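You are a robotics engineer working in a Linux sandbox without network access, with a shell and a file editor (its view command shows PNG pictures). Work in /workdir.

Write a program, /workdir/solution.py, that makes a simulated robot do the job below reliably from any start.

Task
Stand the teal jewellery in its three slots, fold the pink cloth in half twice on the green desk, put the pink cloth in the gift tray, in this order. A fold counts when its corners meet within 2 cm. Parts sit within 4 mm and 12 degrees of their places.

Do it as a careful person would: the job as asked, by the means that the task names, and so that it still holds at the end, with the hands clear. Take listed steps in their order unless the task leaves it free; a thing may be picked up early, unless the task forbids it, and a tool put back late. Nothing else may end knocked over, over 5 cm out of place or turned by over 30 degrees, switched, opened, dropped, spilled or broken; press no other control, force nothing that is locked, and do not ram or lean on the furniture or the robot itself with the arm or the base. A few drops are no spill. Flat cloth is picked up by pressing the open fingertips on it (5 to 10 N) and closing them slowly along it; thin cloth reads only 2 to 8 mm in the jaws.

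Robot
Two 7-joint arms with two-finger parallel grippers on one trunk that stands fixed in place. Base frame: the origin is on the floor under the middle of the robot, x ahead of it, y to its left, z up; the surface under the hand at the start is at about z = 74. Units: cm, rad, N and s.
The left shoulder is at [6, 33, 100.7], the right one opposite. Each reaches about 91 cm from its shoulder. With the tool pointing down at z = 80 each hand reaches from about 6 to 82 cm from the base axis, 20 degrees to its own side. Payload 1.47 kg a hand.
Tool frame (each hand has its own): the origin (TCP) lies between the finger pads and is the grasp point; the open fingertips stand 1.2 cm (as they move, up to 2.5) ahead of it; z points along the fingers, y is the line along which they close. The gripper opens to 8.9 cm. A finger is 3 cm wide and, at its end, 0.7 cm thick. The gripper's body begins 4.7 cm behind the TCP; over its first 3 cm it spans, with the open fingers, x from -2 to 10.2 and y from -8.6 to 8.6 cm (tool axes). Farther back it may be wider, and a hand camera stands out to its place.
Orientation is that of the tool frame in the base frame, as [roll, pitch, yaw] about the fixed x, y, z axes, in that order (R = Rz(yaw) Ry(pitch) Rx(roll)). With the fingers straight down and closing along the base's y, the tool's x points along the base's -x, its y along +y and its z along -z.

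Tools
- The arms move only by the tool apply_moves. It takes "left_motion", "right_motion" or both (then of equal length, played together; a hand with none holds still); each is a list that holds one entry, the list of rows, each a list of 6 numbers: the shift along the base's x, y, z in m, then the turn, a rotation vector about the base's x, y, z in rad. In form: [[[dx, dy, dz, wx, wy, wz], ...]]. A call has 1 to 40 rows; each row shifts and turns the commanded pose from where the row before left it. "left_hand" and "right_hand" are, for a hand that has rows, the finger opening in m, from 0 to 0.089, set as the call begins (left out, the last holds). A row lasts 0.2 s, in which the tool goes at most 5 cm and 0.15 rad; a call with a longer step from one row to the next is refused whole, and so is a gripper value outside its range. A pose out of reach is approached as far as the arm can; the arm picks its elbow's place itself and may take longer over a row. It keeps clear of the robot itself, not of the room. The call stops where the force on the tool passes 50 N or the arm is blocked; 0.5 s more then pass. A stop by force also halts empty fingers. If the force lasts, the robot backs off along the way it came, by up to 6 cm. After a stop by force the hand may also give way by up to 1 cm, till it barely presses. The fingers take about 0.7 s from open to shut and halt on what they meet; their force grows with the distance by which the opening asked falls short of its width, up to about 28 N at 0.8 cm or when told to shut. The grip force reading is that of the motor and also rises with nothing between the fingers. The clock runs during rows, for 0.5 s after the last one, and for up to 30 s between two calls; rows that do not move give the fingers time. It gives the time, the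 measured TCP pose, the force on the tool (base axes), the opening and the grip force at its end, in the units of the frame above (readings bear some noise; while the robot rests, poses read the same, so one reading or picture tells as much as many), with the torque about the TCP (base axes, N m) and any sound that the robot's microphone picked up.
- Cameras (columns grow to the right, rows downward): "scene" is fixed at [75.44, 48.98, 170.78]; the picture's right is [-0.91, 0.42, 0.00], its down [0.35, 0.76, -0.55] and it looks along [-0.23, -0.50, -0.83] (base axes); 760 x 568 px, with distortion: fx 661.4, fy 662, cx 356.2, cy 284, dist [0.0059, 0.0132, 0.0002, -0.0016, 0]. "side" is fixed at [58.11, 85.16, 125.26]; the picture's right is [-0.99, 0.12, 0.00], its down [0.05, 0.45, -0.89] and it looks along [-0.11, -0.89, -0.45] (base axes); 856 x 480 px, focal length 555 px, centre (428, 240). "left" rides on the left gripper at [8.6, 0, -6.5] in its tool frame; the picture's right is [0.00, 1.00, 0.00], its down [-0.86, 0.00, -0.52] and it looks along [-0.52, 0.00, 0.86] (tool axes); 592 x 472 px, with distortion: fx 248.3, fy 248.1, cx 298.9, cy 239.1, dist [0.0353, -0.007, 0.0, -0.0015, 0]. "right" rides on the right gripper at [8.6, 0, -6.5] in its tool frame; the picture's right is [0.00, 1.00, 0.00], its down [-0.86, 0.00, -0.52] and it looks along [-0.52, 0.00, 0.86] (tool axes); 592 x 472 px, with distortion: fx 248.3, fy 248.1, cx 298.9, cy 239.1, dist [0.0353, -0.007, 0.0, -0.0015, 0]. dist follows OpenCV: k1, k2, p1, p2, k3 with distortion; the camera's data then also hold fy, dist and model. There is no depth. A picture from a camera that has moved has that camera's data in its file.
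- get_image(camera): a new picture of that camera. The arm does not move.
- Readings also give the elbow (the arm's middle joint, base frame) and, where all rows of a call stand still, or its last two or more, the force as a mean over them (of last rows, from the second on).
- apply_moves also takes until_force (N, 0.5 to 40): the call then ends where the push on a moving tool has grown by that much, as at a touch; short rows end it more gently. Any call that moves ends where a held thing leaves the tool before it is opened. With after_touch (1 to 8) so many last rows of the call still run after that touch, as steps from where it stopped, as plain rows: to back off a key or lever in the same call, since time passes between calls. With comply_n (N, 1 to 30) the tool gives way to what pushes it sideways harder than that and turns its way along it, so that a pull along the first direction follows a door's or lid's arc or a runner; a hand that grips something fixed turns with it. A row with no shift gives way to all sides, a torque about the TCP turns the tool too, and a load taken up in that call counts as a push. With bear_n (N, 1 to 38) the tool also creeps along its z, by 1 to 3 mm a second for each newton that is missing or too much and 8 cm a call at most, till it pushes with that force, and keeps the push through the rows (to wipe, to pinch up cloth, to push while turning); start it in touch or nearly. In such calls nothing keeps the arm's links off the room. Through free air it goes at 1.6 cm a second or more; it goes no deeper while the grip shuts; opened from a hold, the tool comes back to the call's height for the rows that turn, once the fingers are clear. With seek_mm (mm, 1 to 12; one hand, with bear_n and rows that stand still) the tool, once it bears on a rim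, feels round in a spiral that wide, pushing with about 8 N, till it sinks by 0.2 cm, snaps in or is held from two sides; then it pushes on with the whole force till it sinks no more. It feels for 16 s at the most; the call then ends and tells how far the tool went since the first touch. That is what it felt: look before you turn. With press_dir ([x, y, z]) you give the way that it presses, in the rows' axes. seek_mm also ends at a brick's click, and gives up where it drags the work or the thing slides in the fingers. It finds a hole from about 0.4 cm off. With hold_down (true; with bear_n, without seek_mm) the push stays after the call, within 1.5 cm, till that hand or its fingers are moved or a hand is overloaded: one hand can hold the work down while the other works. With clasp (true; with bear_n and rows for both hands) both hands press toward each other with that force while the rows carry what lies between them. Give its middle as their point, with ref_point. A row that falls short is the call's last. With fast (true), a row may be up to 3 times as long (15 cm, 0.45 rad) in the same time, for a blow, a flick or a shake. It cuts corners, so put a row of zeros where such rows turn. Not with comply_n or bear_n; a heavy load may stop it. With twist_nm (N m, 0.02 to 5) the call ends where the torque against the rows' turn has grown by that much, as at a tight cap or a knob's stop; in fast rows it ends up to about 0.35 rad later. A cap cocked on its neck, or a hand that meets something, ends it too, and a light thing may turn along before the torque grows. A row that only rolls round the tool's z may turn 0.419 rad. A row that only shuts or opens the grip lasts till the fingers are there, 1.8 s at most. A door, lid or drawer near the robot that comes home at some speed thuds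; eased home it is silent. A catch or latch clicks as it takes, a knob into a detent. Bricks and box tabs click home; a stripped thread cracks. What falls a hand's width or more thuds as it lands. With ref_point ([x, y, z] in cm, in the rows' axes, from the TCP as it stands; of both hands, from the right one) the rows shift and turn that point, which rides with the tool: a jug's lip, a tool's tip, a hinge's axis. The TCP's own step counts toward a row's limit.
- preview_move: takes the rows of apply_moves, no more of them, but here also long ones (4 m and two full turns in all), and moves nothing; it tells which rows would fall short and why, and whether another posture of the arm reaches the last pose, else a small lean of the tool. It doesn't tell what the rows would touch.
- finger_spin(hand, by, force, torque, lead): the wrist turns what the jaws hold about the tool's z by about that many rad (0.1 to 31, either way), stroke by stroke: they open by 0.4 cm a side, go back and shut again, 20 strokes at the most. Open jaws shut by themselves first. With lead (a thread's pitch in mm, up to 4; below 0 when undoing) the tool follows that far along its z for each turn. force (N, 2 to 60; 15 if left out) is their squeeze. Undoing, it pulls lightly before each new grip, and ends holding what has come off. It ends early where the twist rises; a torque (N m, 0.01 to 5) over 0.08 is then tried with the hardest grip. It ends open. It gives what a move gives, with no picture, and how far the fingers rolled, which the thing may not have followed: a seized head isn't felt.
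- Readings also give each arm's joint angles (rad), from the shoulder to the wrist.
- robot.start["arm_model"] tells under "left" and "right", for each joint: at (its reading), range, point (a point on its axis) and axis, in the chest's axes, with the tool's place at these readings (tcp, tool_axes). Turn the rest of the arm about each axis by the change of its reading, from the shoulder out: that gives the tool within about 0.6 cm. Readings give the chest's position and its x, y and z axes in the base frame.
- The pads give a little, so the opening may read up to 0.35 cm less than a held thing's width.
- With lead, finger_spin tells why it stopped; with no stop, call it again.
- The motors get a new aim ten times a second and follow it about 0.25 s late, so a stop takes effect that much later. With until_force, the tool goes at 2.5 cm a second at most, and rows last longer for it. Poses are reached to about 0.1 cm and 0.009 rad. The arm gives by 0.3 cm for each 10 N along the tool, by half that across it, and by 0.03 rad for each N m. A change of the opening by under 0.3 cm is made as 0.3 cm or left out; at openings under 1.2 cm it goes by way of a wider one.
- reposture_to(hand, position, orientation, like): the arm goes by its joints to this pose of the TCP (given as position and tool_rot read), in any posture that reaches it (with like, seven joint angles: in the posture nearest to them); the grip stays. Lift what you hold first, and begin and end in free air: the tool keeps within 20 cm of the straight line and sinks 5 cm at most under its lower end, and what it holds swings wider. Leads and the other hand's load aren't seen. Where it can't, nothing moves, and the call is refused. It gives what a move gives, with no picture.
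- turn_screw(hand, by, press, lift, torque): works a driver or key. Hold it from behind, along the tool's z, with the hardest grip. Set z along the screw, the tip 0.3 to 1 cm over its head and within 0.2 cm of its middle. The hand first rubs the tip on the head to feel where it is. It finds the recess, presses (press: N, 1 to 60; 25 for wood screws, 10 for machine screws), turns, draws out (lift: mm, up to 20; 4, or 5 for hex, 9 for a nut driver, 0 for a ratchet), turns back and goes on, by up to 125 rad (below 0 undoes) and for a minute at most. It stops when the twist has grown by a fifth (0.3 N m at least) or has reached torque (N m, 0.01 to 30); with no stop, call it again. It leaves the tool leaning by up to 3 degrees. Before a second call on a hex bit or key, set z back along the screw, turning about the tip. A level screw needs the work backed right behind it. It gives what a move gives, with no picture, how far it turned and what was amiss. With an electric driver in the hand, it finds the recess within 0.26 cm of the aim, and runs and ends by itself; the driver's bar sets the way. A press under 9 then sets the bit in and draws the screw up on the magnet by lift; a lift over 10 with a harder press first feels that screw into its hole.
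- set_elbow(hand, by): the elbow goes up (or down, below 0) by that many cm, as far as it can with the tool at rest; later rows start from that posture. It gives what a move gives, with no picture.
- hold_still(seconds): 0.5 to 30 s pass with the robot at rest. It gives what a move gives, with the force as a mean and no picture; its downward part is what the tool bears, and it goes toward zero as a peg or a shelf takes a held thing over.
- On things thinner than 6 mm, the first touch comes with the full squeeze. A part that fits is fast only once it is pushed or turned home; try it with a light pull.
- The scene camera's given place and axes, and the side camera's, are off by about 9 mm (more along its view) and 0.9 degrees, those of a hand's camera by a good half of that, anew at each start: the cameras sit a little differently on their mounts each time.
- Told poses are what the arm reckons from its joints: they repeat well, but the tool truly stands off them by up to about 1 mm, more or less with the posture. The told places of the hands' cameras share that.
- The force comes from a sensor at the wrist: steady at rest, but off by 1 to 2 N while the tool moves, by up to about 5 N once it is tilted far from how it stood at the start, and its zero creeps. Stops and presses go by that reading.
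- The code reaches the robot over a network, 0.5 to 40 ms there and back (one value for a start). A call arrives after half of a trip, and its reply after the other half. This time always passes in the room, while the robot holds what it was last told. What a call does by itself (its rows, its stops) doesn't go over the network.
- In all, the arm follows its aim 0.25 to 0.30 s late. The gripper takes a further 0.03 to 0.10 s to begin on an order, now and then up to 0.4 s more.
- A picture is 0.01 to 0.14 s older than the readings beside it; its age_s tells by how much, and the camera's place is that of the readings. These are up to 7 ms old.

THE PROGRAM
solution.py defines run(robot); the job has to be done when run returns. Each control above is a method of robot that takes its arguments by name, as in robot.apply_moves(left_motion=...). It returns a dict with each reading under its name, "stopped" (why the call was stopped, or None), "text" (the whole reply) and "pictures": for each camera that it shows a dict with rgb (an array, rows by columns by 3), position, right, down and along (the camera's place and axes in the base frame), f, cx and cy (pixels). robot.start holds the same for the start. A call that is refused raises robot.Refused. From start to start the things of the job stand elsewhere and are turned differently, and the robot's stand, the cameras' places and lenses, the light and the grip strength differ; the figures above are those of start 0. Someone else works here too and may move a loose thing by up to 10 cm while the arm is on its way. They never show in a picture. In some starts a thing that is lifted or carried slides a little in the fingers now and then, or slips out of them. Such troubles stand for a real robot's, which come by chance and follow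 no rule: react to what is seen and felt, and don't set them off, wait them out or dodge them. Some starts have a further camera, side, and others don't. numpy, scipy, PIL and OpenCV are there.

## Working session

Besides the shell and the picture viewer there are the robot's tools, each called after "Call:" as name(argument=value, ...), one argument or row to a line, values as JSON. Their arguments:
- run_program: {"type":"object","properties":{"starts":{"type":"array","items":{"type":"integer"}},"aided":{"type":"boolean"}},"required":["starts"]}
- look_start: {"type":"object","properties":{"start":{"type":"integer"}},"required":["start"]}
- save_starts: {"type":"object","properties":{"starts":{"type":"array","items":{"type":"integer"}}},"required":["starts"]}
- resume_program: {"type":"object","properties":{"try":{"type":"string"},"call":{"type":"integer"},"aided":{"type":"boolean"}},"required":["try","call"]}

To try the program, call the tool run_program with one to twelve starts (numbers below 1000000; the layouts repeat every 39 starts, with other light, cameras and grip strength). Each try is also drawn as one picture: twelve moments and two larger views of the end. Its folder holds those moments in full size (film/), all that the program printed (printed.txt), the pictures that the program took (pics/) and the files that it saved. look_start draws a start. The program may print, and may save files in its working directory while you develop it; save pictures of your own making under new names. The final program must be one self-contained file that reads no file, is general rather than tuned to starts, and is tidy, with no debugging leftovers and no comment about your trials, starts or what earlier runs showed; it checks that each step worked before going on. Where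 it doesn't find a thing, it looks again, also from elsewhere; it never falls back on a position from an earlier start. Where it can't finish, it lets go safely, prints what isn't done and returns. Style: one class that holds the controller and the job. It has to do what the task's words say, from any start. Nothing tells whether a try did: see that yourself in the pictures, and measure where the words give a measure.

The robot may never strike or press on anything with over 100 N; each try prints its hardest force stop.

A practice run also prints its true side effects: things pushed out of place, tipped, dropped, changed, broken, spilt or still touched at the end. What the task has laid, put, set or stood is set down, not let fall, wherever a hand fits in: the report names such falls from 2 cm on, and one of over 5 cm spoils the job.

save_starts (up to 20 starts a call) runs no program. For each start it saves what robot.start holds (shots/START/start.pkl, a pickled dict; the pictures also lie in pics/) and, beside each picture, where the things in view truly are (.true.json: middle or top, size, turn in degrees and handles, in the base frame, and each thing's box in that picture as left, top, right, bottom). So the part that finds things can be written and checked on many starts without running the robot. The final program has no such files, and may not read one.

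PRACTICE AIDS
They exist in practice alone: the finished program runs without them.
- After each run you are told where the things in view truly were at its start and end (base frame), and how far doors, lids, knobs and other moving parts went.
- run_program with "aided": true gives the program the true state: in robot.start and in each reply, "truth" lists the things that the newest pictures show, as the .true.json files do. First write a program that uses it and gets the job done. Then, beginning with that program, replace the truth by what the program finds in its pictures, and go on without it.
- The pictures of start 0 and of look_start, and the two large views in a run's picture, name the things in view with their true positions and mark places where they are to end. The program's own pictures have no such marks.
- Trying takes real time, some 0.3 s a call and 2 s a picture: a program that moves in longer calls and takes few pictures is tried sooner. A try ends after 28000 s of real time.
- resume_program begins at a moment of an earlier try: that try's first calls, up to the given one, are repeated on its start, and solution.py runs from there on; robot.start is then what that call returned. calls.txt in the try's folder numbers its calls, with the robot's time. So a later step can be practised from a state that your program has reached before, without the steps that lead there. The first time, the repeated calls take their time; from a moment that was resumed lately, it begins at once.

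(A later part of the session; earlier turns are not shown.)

```bash
cd /workdir; cat dev/part_head.py dev/part_motion.py dev/part_tail.py; grep -n "def ground" -A22 dev/part_*.py | cut -d- -f3- | head -30; grep -n "def locate" -A26 dev/part_vision.py | cut -d- -f2- | head -40
```

```text
"""Stand the jewellery in its slots, fold the cloth twice and lay it in the gift tray.

Lengths are in cm and angles in rad, in the base frame unless said otherwise.
The pose of a thing on the desk is (x, y, yaw).
"""
from itertools import permutations, product

import cv2
import numpy as np
from scipy.ndimage import gaussian_filter1d, minimum_filter1d
from scipy.optimize import least_squares
from scipy.spatial.transform import Rotation

UP = np.array([0.0, 0.0, 1.0])
PATIENCE = 5400  # seconds after which the cloth is given up

# The robot.
SIDE = {"left": 1, "right": -1}
SHOULDER = {"left": np.array([6, 33, 100.7]), "right": np.array([6, -33, 100.7])}
HOME = {"left": np.array([34, 40, 104.0]), "right": np.array([34, -38, 104.0])}
OPEN = 8.9
WRIST = 24.7  # from the wrist to the TCP
TIP = 2.5  # from the TCP to the tips of nearly shut fingers
FINGER = 1.5  # half of a finger's width
HAND_HULL = np.array(
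    [(11.3, y, z) for y in (-2, 2) for z in (-10.3, -6.3)]
    + [(-5.5, y, z) for y in (-3, 3) for z in (-13, -8)]
    + [(5.3 * np.cos(a), 5.3 * np.sin(a), z) for a in np.arange(8) * np.pi / 4 for z in (-10, -14, -18, -22)]
)
KNUCKLES = np.array([(x, y, z) for x in (-2, 2) for y in (-1, 1) for z in (-3.5, -7.7)])
MOUNT_SPREAD = np.array([0.35, 0.35, 0.7, 0.006, 0.006, 0.006])

# The things, each in its own frame but with heights above the floor.
DESK_Z, REST_Z, INSERT_Z, RIM_Z = 74.0, 76.0, 76.42, 76.8
DESK_HALF, REST_HALF, TRAY_HALF = (25.0, 44.7), (10.5, 3.0), (10.3, 14.0)
SLOT_Y = 9.95
COMPARTMENT = (0, -3.7, 74.4)  # the middle of the tray's free floor
CLOTH = 29.2  # the side of the square cloth
FOLDED = CLOTH / np.array([(1, 1), (2, 1), (2, 2)])  # its width and depth after so many folds
PIECES = {
    "pendant": dict(radius=2.0, width=0.7, stand=(7.4, 0, 76.7), slot=7.38, slot_half=(1.98, 0.41)),
    "ring": dict(radius=1.3, width=1.0, stand=(2.1, 0, 76.5), slot=2.08, slot_half=(1.29, 0.56)),
    "bangle": dict(radius=3.8, width=2.0, stand=(-5.3, 0, 78.2), slot=-5.52, slot_half=(3.35, 1.06)),
}

# Where the fingertips can take hold of a thing: its thickness there, then points with the tool's facing.
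HOLDS = {
    "rest": (6.0, [((x, 0, 74.4), flip) for x in (0, 3, -3, 5.5, -5.5) for flip in (0, np.pi)]),
    "tray": (0.4, [((x, y, 75.0), facing + flip) for flip in (0, np.pi)
                   for x, y, facing in ((10.1, -4, np.pi / 2), (-10.1, -4, np.pi / 2), (0, -13.8, 0))]),
}

# Outlines: centre, half size, height of a side seen from without and from within, colour step inward.
REDDER, BLUER, DARKER = np.array([1, -1, 0]), np.array([0, -1, 1]), -np.ones(3) / 3
OUTLINES = {
    "desk": [((0, 0), DESK_HALF, None, DESK_Z, -REDDER)],
    "rest": [((0, 0), REST_HALF, DESK_Z + 0.1, REST_Z, REDDER)],
    "tray": [((0, 0), TRAY_HALF, DESK_Z + 0.15, RIM_Z, BLUER)]
    + [((p["slot"], SLOT_Y), p["slot_half"], INSERT_Z, INSERT_Z, DARKER) for p in PIECES.values()],
}

# Looks from above: the height of the plane, then patches of centre, half size and colour.
GREEN = (150, 155, 136)
LOOKS = {
    "rest": (75.5, [((0, 0), (12.5, 5), GREEN), ((0, 0), REST_HALF, (185, 148, 100))]),
    "tray": (INSERT_Z, [((0, 0), (12, 15.7), GREEN), ((0, 0), TRAY_HALF, (78, 85, 105)),
                        ((0, SLOT_Y), (9.9, 3.7), (205, 192, 170))]
             + [((p["slot"], SLOT_Y), p["slot_half"], (120, 110, 98)) for p in PIECES.values()]),
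}


def unit(angle):
    return np.array([np.cos(angle), np.sin(angle), 0.0])


def heading(vector):
    return np.arctan2(vector[1], vector[0])


def wrap(angle):
    return (angle + np.pi) % (2 * np.pi) - np.pi


def turn(rotvec):
    return Rotation.from_rotvec(rotvec).as_matrix()


def at(point, z):
    return np.array([point[0], point[1], z], float)


def place(pose, points):
    """From a thing's frame to the base frame."""
    return np.asarray(points, float) @ turn(UP * pose[2]).T + at(pose, 0)


def unplace(pose, points):
    """From the base frame to a thing's frame."""
    return (np.asarray(points, float) - at(pose, 0)) @ turn(UP * pose[2])


def nearest_facing(axis, facing):
    """The facing next to the given one at which the fingers close along the axis."""
    return facing + wrap(2 * (heading(axis) + np.pi / 2 - facing)) / 2


def gap_to_box(pose, half, points):
    """Level distance from points to the rectangle of that pose and half size."""
    return np.linalg.norm(np.maximum(np.abs(unplace(pose, points)[..., :2]) - half, 0), axis=-1)


def tool(facing, tilt=0.0, toward=None):
    """Tool axes with the camera on the side `facing` and the fingers swung by `tilt` in the direction `toward`."""
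    swing = np.cross(unit(facing if toward is None else toward), UP) * tilt
    return turn(swing) @ turn(UP * facing) @ np.diag([1.0, -1, -1])


def tip_at(opening):
    """From the TCP to the fingertips, which swing back as they open."""
    return np.sqrt(5.5 ** 2 - (opening / 2 - 0.85) ** 2) - 3


def hull(opening):
    """The outermost points of a hand, in the tool frame."""
    return np.r_[HAND_HULL, KNUCKLES * [1, 6.5 + opening / 4, 1]]


def tips_on(point, axes):
    """The tool pose that has the lowest edge of the shut fingertips at a point."""
    return point - axes @ [np.clip(-7.5 * axes[2, 0], -FINGER, FINGER), 0, TIP], axes


def swing_and_facing(axes):
    swing = np.cross(-UP, axes[:, 2])
    size = np.linalg.norm(swing) + 1e-12
    swing *= np.arctan2(size, -axes[2, 2]) / size
    return swing, heading(turn(-swing) @ axes[:, 0])


def bearing(hand, point):
    return heading(point[:2] - SHOULDER[hand][:2])


def spare_stretch(hand, position, axes):
    """How much farther the arm could stretch."""
    to_shoulder = SHOULDER[hand] - (position - WRIST * axes[..., 2])
    across = np.linalg.norm(np.cross(to_shoulder, axes[..., 2]), axis=-1)
    return 64.8 - np.hypot(across - 7.6, (to_shoulder * axes[..., 2]).sum(-1))


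def spare_reach(hand, position, axes):
    """How much farther the arm could stretch or draw in."""
    return min(spare_stretch(hand, position, axes), np.linalg.norm(position - WRIST * axes[:, 2] - SHOULDER[hand]) - 26)


def shades(rgb):
    """Redness, blueness and brightness, of which the first two hardly change with the light."""
    red, green, blue = np.moveaxis(np.log(np.asarray(rgb, np.float32) + 5), -1, 0)
    return np.stack([red - green, blue - green, green / 4], -1)


def grow(mask, pixels):
    disc = cv2.getStructuringElement(cv2.MORPH_ELLIPSE, (2 * abs(pixels) + 1,) * 2)
    return (cv2.dilate if pixels > 0 else cv2.erode)(mask.astype(np.uint8), disc) > 0


class Job:
    def __init__(self, robot):
        self.robot = robot
        self.now = dict(robot.start)
        self.mount = {hand: np.zeros(6) for hand in SIDE}
        self.pose = {}
        self.origin = {}
        self.seated = []
        self.chance = np.random.default_rng()
        self.done = dict.fromkeys(["fold the cloth twice", "put the cloth in the tray"], False)

    # ---------------------------------------------------------------- motion

    def call(self, control, **arguments):
        reply = getattr(self.robot, control)(**arguments)
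        self.now.update(reply)
        return reply

    def position(self, hand):
        return np.array(self.now[hand + "_position"], float)

    def axes(self, hand):
        return Rotation.from_euler("xyz", self.now[hand + "_tool_rot"]).as_matrix()

    def opening(self, hand):
        return self.now[hand + "_gripper_width"]

    def force(self, hand):
        return np.array(self.now[hand + "_ft_force"], float)

    def spare_room(self, position, axes, opening):
        """How far the hand stays from the wall behind the desk and from the sill that stands out of it."""
        if "desk" not in self.pose:
            return np.full(np.shape(position)[:-1], np.inf)
        points = position[..., None, :] + hull(opening) @ np.swapaxes(axes, -1, -2)
        wall = self.pose["desk"][0] + DESK_HALF[0] - np.interp(points[..., 2], [89, 93], [0.3, 6.2])
        return (wall - points[..., 0]).min(-1)

    def spare(self, hand, position, axes, opening=OPEN, rise=0.0):
        """The least that the arm's reach and the room leave over, at a pose and on the way up from it."""
        if abs(wrap(swing_and_facing(axes)[1] - bearing(hand, position))) > 2.6:
            return -np.inf
        return min(min(spare_reach(hand, p, axes), self.spare_room(p, axes, opening))
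                   for p in (position, position + rise * UP))

    def waypoints(self, hand, path):
        """A path as rows of position, swing and facing, turning so that the wrist stays within its range."""
        position, (swing, facing) = self.position(hand), swing_and_facing(self.axes(hand))
        wound = bearing(hand, position) + SIDE[hand] * self.now[hand + "_joint angles"][6]
        keys = [np.r_[position, swing, wound + wrap(facing - wound)]]
        for position, axes in path:
            if axes is None:
                keys.append(np.r_[position, keys[-1][3:]])
            else:
                swing, facing = swing_and_facing(axes)
                straight = bearing(hand, position)
                keys.append(np.r_[position, swing, straight + wrap(facing - straight)])
        return np.array(keys)

    def rows(self, paths, step, width):
        """Rows of equal number for the hands, bent where they would come too near the wall or the end of reach."""
        keys = {hand: self.waypoints(hand, path) for hand, path in paths.items()}
        rows = {hand: [] for hand in paths}
        for leg in range(len(next(iter(paths.values())))):
            count = max(max(np.linalg.norm(k[leg + 1, :3] - k[leg, :3]) / step,
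                            np.linalg.norm(k[leg + 1, 3:] - k[leg, 3:]) / 0.13) for k in keys.values())
            count = max(int(np.ceil(count)), 1)
            while True:
                steps = {}
                for hand, k in keys.items():
                    line = np.linspace(k[leg], k[leg + 1], count + 1)
                    turns = Rotation.from_rotvec(line[:, 3:6]) * Rotation.from_rotvec(line[:, 6:] * UP)
                    first = 1 if leg == 0 else 0
                    points, axes = line[first:, :3], turns.as_matrix()[first:] * [1, -1, -1]
                    points[:, 0] += np.minimum(self.spare_room(points, axes, max(self.opening(hand), width)) - 0.7, 0)
                    outward = (points - SHOULDER[hand]) * [1, 1, 0]
                    outward /= np.linalg.norm(outward, axis=1, keepdims=True)
                    points += 1.1 * np.minimum(spare_stretch(hand, points, axes), 0)[:, None] * outward
                    steps[hand] = np.c_[np.diff(line[:, :3], axis=0) / 100, (turns[1:] * turns[:-1].inv()).as_rotvec()]
                if all(np.linalg.norm(s.reshape(-1, 2, 3), axis=2).max(0) @ [0, 1] < 0.148
                       and np.linalg.norm(s[:, :3], axis=1).max() < 0.049 for s in steps.values()) or count > 200:
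                    break
                count += 1
            for hand in rows:
                rows[hand] += steps[hand].tolist()
        return rows

    def move(self, paths, step=4.5, width=None, **options):
        """Move hands along paths of (position, axes or None); true if nothing stopped them."""
        rows = self.rows(paths, step, width or 0)
        for first in range(0, len(next(iter(rows.values()))), 40):
            arguments = dict(options)
            for hand in rows:
                arguments[hand + "_motion"] = [rows[hand][first:first + 40]]
                if width is not None:
                    arguments[hand + "_hand"] = width / 100
            if self.call("apply_moves", **arguments)["stopped"]:
                return False
        return True

    def go(self, hand, *path, **options):
        return self.move({hand: path}, **options)

    def shift(self, hand, by, **options):
        return self.go(hand, (self.position(hand) + by, None), **options)

    def grip(self, hands, width, rows=3, **options):
        for hand in hands:
            options[hand + "_motion"] = [[[0.0] * 6] * rows]
            if width is not None:
                options[hand + "_hand"] = width / 100
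        self.call("apply_moves", **options)

    def arrived(self, hand, position, within=0.5):
        return np.linalg.norm(self.position(hand) - position) < within

    def travel(self, goals, height=None, **options):
        """Bring hands to (position, axes) by way of a safe height, or of the higher end."""
        paths = {}
        for hand, (position, axes) in goals.items():
            here = self.position(hand)
            floor = max(here[2], position[2]) if height is None else height
            paths[hand] = [(at(here, max(here[2], min(floor, 90))), None),
                           (at(position, max(position[2], min(floor, 90))), axes), (position, axes)]
        self.move(paths, **options)
        return all(self.arrived(hand, goal[0]) for hand, goal in goals.items())

    def unwind(self, hand, position, axes):
        """Go by the joints to a pose in free air, in the posture with the elbow up and no twist in the arm."""
        straight, side = bearing(hand, position), SIDE[hand]
        like = [-side * straight, 0, 0, 2, 0, 1, side * wrap(swing_and_facing(axes)[1] - straight)]
        try:
            self.call("reposture_to", hand=hand, position=position.tolist(), like=like,
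                      orientation=Rotation.from_matrix(axes).as_euler("xyz").tolist())
        except self.robot.Refused:
            self.go(hand, (position, axes))

    def twisted(self, hand):
        joints = self.now[hand + "_joint angles"]
        return abs(joints[2]) > 0.8 or abs(joints[4]) > 1.5 or joints[5] < 0

    def go_home(self, *hands):
        if hands:
            self.travel({hand: (HOME[hand], tool(0)) for hand in hands})
        for hand in hands:
            if self.twisted(hand) or not self.arrived(hand, HOME[hand]):
                self.unwind(hand, HOME[hand], tool(0))

    def viewpoint(self, hand, target, facing, distance):
        """A pose whose fingers point at the target from that distance, as upright as reach and room allow."""
        toward = bearing(hand, target)
        options = [tool(facing, tilt, toward) for tilt in np.radians(np.arange(0, 51, 5))]
        axes = max(options, key=lambda a: min(self.spare(hand, target - distance * a[:, 2], a), 2.5))
        return target - distance * axes[:, 2], axes

    # ------------------------------------------------------------------- job

    def let_go(self):
        """Lower whatever the hands still hold till it touches, and release it."""
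        for hand in SIDE:
            if self.opening(hand) > 0.11 and self.now[hand + "_gripper_force"] > 6:
                self.go(hand, (at(self.position(hand), DESK_Z + TIP), None), step=0.5, until_force=3)
                self.grip([hand], min(self.opening(hand) + 2, OPEN))
                self.shift(hand, 9 * UP)

    def attempt(self, *steps):
        """Take steps in their order; where one can't be finished, let go and leave out the rest."""
        try:
            for step in steps:
                step()
            return True
        except (RuntimeError, self.robot.Refused) as trouble:
            print(f"Stopped: {trouble}.")
            self.let_go()
            return False

    def run(self):
        finished = self.attempt(self.survey, self.stand_jewellery, self.park_rest, self.fold_and_pack)
        self.attempt(self.put_back)
        if finished:
            self.attempt(self.stand_jewellery)
        self.go_home(*SIDE)
        undone = [f"stand the {name} in its slot" for name in PIECES if name not in self.seated]
        undone += [step for step, done in self.done.items() if not done]
        undone += [f"put the {name} back" for name in self.origin]
        print(f"Not done: {'; '.join(undone)}." if undone else "The job is done.")


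def run(robot):
    Job(robot).run()
dev/part_jewel.py:178:    def ground(self, name, points, margin=0.15):
        """The height of what stands on the desk within a margin of these points, apart from the named piece."""
        tray, heights = self.pose["tray"], np.full(len(points), DESK_Z)
        heights[gap_to_box(self.pose["rest"], REST_HALF, points) < margin] = REST_Z
        heights[gap_to_box(tray, TRAY_HALF, points) < margin] = RIM_Z
        inside = gap_to_box(tray, np.array(TRAY_HALF) - 0.4 - margin, points) == 0
        heights[inside] = np.where(unplace(tray, points[inside])[:, 1] > 6.15 - margin, INSERT_Z, COMPARTMENT[2])
        for other, centre, axis in self.others(name):
            radius, width = PIECES[other]["radius"], PIECES[other]["width"]
            heights[gap_to_box((*centre[:2], heading(axis)), (width / 2, radius), points) < margin] = centre[2] + radius
        return heights

    def headroom(self, name, position, axes, opening):
        """How far the tips of the opened fingers stay above what stands round a piece."""
        tips = [(x, side * (opening / 2 + y), tip_at(opening))
                for x in np.linspace(-FINGER, FINGER, 9) for y in (0, 0.4, 0.8) for side in (-1, 1)]
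        tips = position + np.array(tips) @ axes.T
        return (tips[:, 2] - self.ground(name, tips)).min()

    def take_across(self, hand, name, centre, axis):
        """Take a piece across its diameter, sticking out at the side; its centre in the tool frame, or None."""
        radius, width = PIECES[name]["radius"], PIECES[name]["width"]
        opening, options = min(2 * radius + 1.4, OPEN), []
202:    def locate(self, name, hand):
        """Find the rest or the tray anew: from above its last place, then from across the desk."""
        middle = self.pose["desk"][1]
        poses = [self.overview(hand, middle + SIDE[hand] * y) for y in (20, 5, 32)]
        if name in self.pose:
            target = at(self.pose[name], DESK_Z)
            poses.insert(0, self.viewpoint(hand, target, bearing(hand, target), 24))
        for goal in poses:
            self.travel({hand: goal})
            pose = self.search(self.picture(hand), name)
            if pose is not None:
                self.pose[name] = pose
                return
        raise RuntimeError(f"the {name} was not found")

    def survey(self):
        """Find the desk, the rest and the tray, and learn how the hand cameras sit on their mounts."""
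        views = [self.view(hand, self.now["pictures"][hand]) for hand in SIDE]
        for ahead, aside, tilt in ((36, 22, 20), (32, 32, 35), (44, 16, 10)):
            for hand in SIDE:
                self.unwind(hand, np.array([ahead, aside * SIDE[hand], 105.0]), tool(0, np.radians(tilt)))
                views.append(self.picture(hand))
            desk = self.find_desk(views)
            if desk is not None:
                break
        else:
            raise RuntimeError("the desk was not found")
```

```bash
cd /workdir; ls -d runs/0[89]* runs/1[01]* | sed 's/runs.//' | tr '\n' ' ' | cut -c1-2500; echo; for f in dev/x2[2-8].py dev/x30.py; do echo "$f: $(grep -c . $f) $(grep -o 'regrip[a-z_]*\|def [a-z_0-9]*' $f | sort -u | tr '\n' ' ')"; done; grep -n "def pack" -A28 dev/old_cloth_090.py | cut -d- -f2- | head -50
```

```text
080_start221 081_start221 082_start221 083_start221 084_start312 084_start313 084_start315 084_start317 084_start321 084_start323 084_start325 084_start327 084_start329 084_start330 084_start335 084_start347 085_start221 086_start221 087_start221 088_start221 089_start221 090_start221 091_start221 092_start221 093_start221 094_start221 095_start221 096_start221 097_start221 098_start221 099_start221 100_start221 101_start221 102_start221 103_start221 104_start327 105_start327 106_start327 107_start327 108_start327 109_start352 109_start354 109_start357 109_start360 109_start362 109_start364 109_start366 109_start369 109_start373 109_start374 109_start375 109_start386 110_start327 111_start327 112_start327 113_start327 114_start327 115_start391 115_start393 115_start405 115_start408 115_start413 115_start414 115_start425 115_start430 115_start432 115_start444 115_start452 115_start453 116_start327 117_start327 118_start327 119_start464 119_start469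 119_start471 119_start473 119_start477 119_start479 119_start481 119_start483 119_start486 119_start491 119_start492 119_start495 

dev/x22.py: 19 def  def p2 def rel def tamp 
dev/x23.py: 16 def  def p2 def rel 
dev/x24.py: 11 def  def p2 def rel 
dev/x25.py: 21 def  def p2 def rel def step 
dev/x26.py: 13 def  def rel 
dev/x27.py: 27 def  def look def rel def stroke 
dev/x28.py: 15 def  def rel 
dev/x30.py: 17 def  def iron def offs def rel 
438:    def pack(self, corners):
        """Lift the folded cloth by its last crease and draw it into the compartment; false if out of reach."""
        crease = (corners[2] + corners[3]) / 2
        body = unit(heading(corners.mean(0) - crease))
        pose = self.plan_pinch("right", crease + 0.3 * body, heading(body) - np.pi / 2, 0, (0, 10, -10, 20, -20))
        if pose is None or self.ground(None, corners).max() > DESK_Z:
            return False
        self.go_home("left")
        self.locate("tray", "right")
        self.travel({"right": (pose[0] + 7 * UP, pose[1])}, width=4.5)
        self.hover({"right": pose}, 0.45)
        self.grip(["right"], 0, rows=1)
        self.note("ridge", self.opening("right"))
        if self.holding(["right"]) or self.pinch({"right": pose}, 4.5, 7):
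            here, (path, way) = self.position("right"), self.plan_packing()
            approach = [(here + 5 * body + 6 * UP, None), (at(here + 7 * body, DESK_Z + 26), None),
                        (at(path[0][0], DESK_Z + 26), path[0][1]), path[0]]
            self.draw_down({"right": approach}, {"right": path[1:]}, way, self.V['tb'])
        return True

458:    def packed(self):
        """Look whether the cloth lies folded in the tray's compartment."""
        self.grip(["right"], OPEN, rows=1)
        self.locate("tray", "right")
        target, views = place(self.pose["tray"], COMPARTMENT), []
        for facing in (-0.9, 0.9):
            self.travel({"right": self.viewpoint("right", target, bearing("right", target) + facing, 22)})
            views.append(self.picture("right"))
        outline = self.cloth_outline(views, COMPARTMENT[2] + 0.3)
        if outline is None:
            return False
        inside = np.abs(unplace(self.pose["tray"], outline) - COMPARTMENT)[:, :2].max() < 10.1
        return self.neat(outline, 2) and inside

    def fold_and_pack(self):
        """Go from stage to stage, each time looking at the result, and start over where it is not neat."""
        folds = 0
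        while not self.done["put the cloth in the tray"]:
            outline = self.look_at_cloth()
            folds = next((count for count in range(folds, 0, -1) if self.neat(outline, count)), 0)
            self.done["fold the cloth twice"] = folds == 2
            if folds == 0:
                outline = self.flatten(outline)
            if not (self.first_fold, self.second_fold, self.pack)[folds](self.quadrangle(outline)):
                self.spread(outline)
                folds = 0
            elif folds < 2:
                folds += 1
            else:
```

```bash
cd /workdir; for r in 089 090 091 092 093 094 095 096 097 098 099 100 101 102 103; do echo "== $r"; grep -v "^   " runs/${r}_start221/log.txt | grep -E " R |ridge|PINCH" | cut -c1-150 | tail -4; done 2>/dev/null | cut -c1-150 | head -70
```

```text
== 089
 503.6 #17 PINCH ['left', 'right'] 0.36 0.4
== 090
 483.1 #8 PINCH ['left', 'right'] 0.36 0.4
== 091
 509.3 #16 PINCH ['left', 'right'] 0.36 0.32
 569.4 #40 PINCH ['right'] 0.25
== 092
 504.2 #16 PINCH ['left', 'right'] 0.32 0.97
 541.4 #33 PINCH ['right'] 1.04
== 093
 540.7 #7 ridge 0.29
== 094
 539.2 #7 ridge 0.25
== 095
 539.8 #7 ridge 0.29
== 096
 539.8 #6 ridge 0.29
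 543.2 #10 ridge 0.32
 546.7 #14 ridge 0.29
 550.2 #19 ridge 0.29
== 097
 541.6 #14 ridge 0.25
== 098
 552.0 #20 ridge 0.65
== 099
== 100
== 101
== 102
== 103
```

```bash
cd /workdir; for r in 091 092 093 094 095 096 097 098 099; do echo "== $r"; grep -v "^   " runs/${r}_start221/log.txt | grep -vE "pic |NEAT|TOP|real|plan" | cut -c1-170 | tail -4; done 2>/dev/null | head -60
```

```text
== 091
 569.4 #40 peek [[36.5, 15.6, 74.9], [37.2, 18.0, 74.5], [36.9, 17.8, 74.7], [36.7, 17.2, 74.7]] [39.58 10.43 76.02  0.1   0.    0.1 ]
 578.0 #43 peek [[26.4, -20.7, 85.5], [24.7, -18.8, 61.5], [31.2, -9.0, 57.9], [26.1, -15.5, 71.1]] [ 25.18 -15.41  88.41   0.2    0.6    0.4 ]
 582.7 #45 peek [[52.3, -28.7, 74.5], [28.8, -22.4, 70.6], [28.7, -18.3, 65.6], [35.7, -20.8, 77.0]] [ 52.06 -22.23  75.58   0.     0.1    0.5 ]
 586.3 #49 peek [[52.8, -29.4, 74.5], [29.2, -22.2, 71.5], [27.6, -18.1, 66.8], [36.6, -20.7, 77.6]]
== 092
 541.4 #33 peek [[38.2, 17.6, 74.6], [37.2, 18.9, 74.5], [36.8, 18.8, 74.6], [35.3, 16.9, 74.1]] [40.81 10.84 75.95  0.   -0.2   0.5 ]
 550.0 #36 peek [[46.0, -22.0, 85.7], [39.3, -14.8, 75.4], [36.3, -6.7, 74.1], [47.1, -20.2, 74.5]] [ 43.26 -19.89  89.44   0.1    0.3    0.3 ]
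 553.1 #38 peek [[49.4, -20.3, 74.4], [39.4, -14.7, 75.3], [36.4, -6.9, 74.1], [47.3, -20.1, 74.6]] [ 48.84 -21.41  75.68   0.3   -0.1    1.6 ]
 556.5 #42 peek [[52.1, -21.0, 74.5], [39.4, -14.8, 75.3], [36.4, -6.9, 74.1], [47.3, -20.1, 74.7]]
== 093
 540.7 #7 ridge 0.29
 540.7 #7 peek [[36.4, 18.1, 74.7], [36.9, 18.0, 74.6], [36.5, 17.8, 74.6], [36.0, 17.5, 74.7]] [48.17  4.75 74.79 -0.1  -0.1   0.6 ]
 549.5 #10 peek [[21.0, -32.6, 81.9], [23.1, -31.3, 79.3], [22.0, -33.3, 78.3], [20.9, -33.6, 81.2]] [ 27.12 -33.91  95.81   0.2    0.2    0.8 ]
 554.9 #12 peek [[38.6, -23.8, 75.0], [38.2, -24.0, 76.2], [37.2, -26.1, 75.0], [39.3, -25.2, 74.7]] [ 54.56 -17.56  75.78  -0.1    0.4    1.6 ]
== 094
 539.2 #7 ridge 0.25
 539.2 #7 peek [[37.6, 17.0, 74.9], [37.8, 17.7, 74.8], [37.4, 17.4, 74.9], [37.0, 16.7, 74.9]] [48.66  4.59 74.85  0.2  -0.3   1.4 ]
 548.2 #10 peek [[24.5, -31.8, 79.0], [28.1, -30.1, 77.5], [27.9, -30.6, 76.0], [26.2, -32.2, 78.4]] [ 28.23 -33.9   95.35   0.2    0.     0.6 ]
 553.5 #12 peek [[41.7, -20.6, 75.0], [38.4, -20.9, 76.7], [38.0, -22.3, 76.9], [40.0, -23.0, 74.7]] [ 55.74 -17.75  75.42   0.1    0.     0.6 ]
== 095
 539.8 #7 ridge 0.29
 539.8 #7 peek [[36.4, 18.1, 74.7], [36.9, 18.0, 74.6], [36.5, 17.8, 74.6], [36.0, 17.5, 74.7]] [48.22  4.78 74.71  0.4  -0.2   1.5 ]
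 543.7 #10 peek [[38.2, 11.2, 74.7], [39.3, 11.7, 74.8], [38.9, 11.9, 74.9], [37.6, 11.4, 74.7]] [37.71 -4.52 78.92  0.1   0.    0.5 ]
 548.1 #12 peek [[42.2, -14.2, 75.1], [42.7, -12.0, 75.3], [42.5, -12.1, 75.4], [41.6, -14.5, 75.1]] [ 51.92 -28.68  75.38  -0.1    0.4    1.6 ]
== 096
 550.2 #19 ridge 0.29
 550.2 #19 peek [[37.5, 18.5, 74.4], [37.1, 18.3, 74.5], [36.7, 18.1, 74.6], [36.5, 17.8, 74.7]] [48.15 10.99 74.72  0.   -0.1   3.1 ]
 558.0 #22 peek [[27.5, -8.1, 79.2], [27.7, -9.9, 75.3], [27.3, -10.7, 74.2], [26.1, -9.0, 77.2]] [ 25.28 -15.33  89.39   0.1    0.6    0.3 ]
 562.8 #24 peek [[46.0, -11.6, 74.5], [41.9, -11.9, 75.2], [41.3, -12.0, 75.4], [43.8, -12.6, 74.7]] [ 53.03 -22.5   75.51  -0.9    0.2    4.1 ]
== 097
 541.6 #14 ridge 0.25
 541.6 #14 peek [[37.3, 18.0, 74.7], [37.3, 18.1, 74.7], [37.0, 17.9, 74.8], [36.7, 17.5, 74.8]] [48.98 10.79 75.11 -0.1   0.1   0.6 ]
 548.9 #17 peek [[26.0, -8.7, 77.9], [28.0, -10.2, 74.8], [27.6, -10.5, 74.1], [25.9, -9.2, 76.8]] [ 25.42 -15.42  89.43   0.2    0.7    0.4 ]
 553.7 #19 peek [[43.4, -12.4, 74.7], [41.1, -12.1, 75.2], [40.8, -12.2, 75.4], [42.6, -12.8, 74.8]] [ 52.95 -22.35  75.52  -1.1    0.8    3.5 ]
== 098
 552.0 #20 ridge 0.65
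 552.0 #20 peek [[38.0, 16.0, 74.4], [37.4, 15.9, 74.5], [37.1, 15.6, 74.6], [37.0, 15.3, 74.7]] [50.34 10.88 74.57  0.3   0.    1.5 ]
 559.0 #23 peek [[27.3, -9.5, 78.1], [24.3, -11.2, 75.2], [29.1, -19.0, 65.7], [23.5, -22.9, 68.5]] [ 25.34 -15.24  89.45   0.2    0.7    0.3 ]
 563.8 #25 peek [[45.4, -12.2, 74.5], [41.8, -14.6, 76.7], [29.9, -21.3, 74.5], [32.3, -25.9, 76.4]] [ 52.97 -22.48  75.37   0.2    0.8    0.8 ]
== 099
 547.4 #3 peek [[62.6, 6.8, 74.1], [61.7, 8.5, 74.8], [61.7, 8.8, 74.9], [61.6, 8.1, 74.7]] [53.64 -0.98 79.49  0.1   0.2  -0.2 ]
 550.2 #5 peek [[59.9, -4.6, 76.7], [59.1, -2.8, 75.1], [59.0, -2.6, 75.0], [58.8, -3.3, 76.4]] [ 50.5  -13.6   79.53  -0.3    0.2    0.  ]
 553.4 #7 peek [[56.5, -16.5, 74.5], [55.5, -14.2, 75.2], [55.4, -14.0, 75.3], [55.4, -15.2, 74.8]] [ 47.32 -26.56  75.58   0.     0.6    0.2 ]
 556.1 #10 peek [[56.5, -16.5, 74.5], [55.5, -14.2, 75.2], [55.4, -14.0, 75.3], [55.4, -15.2, 74.8]]
```

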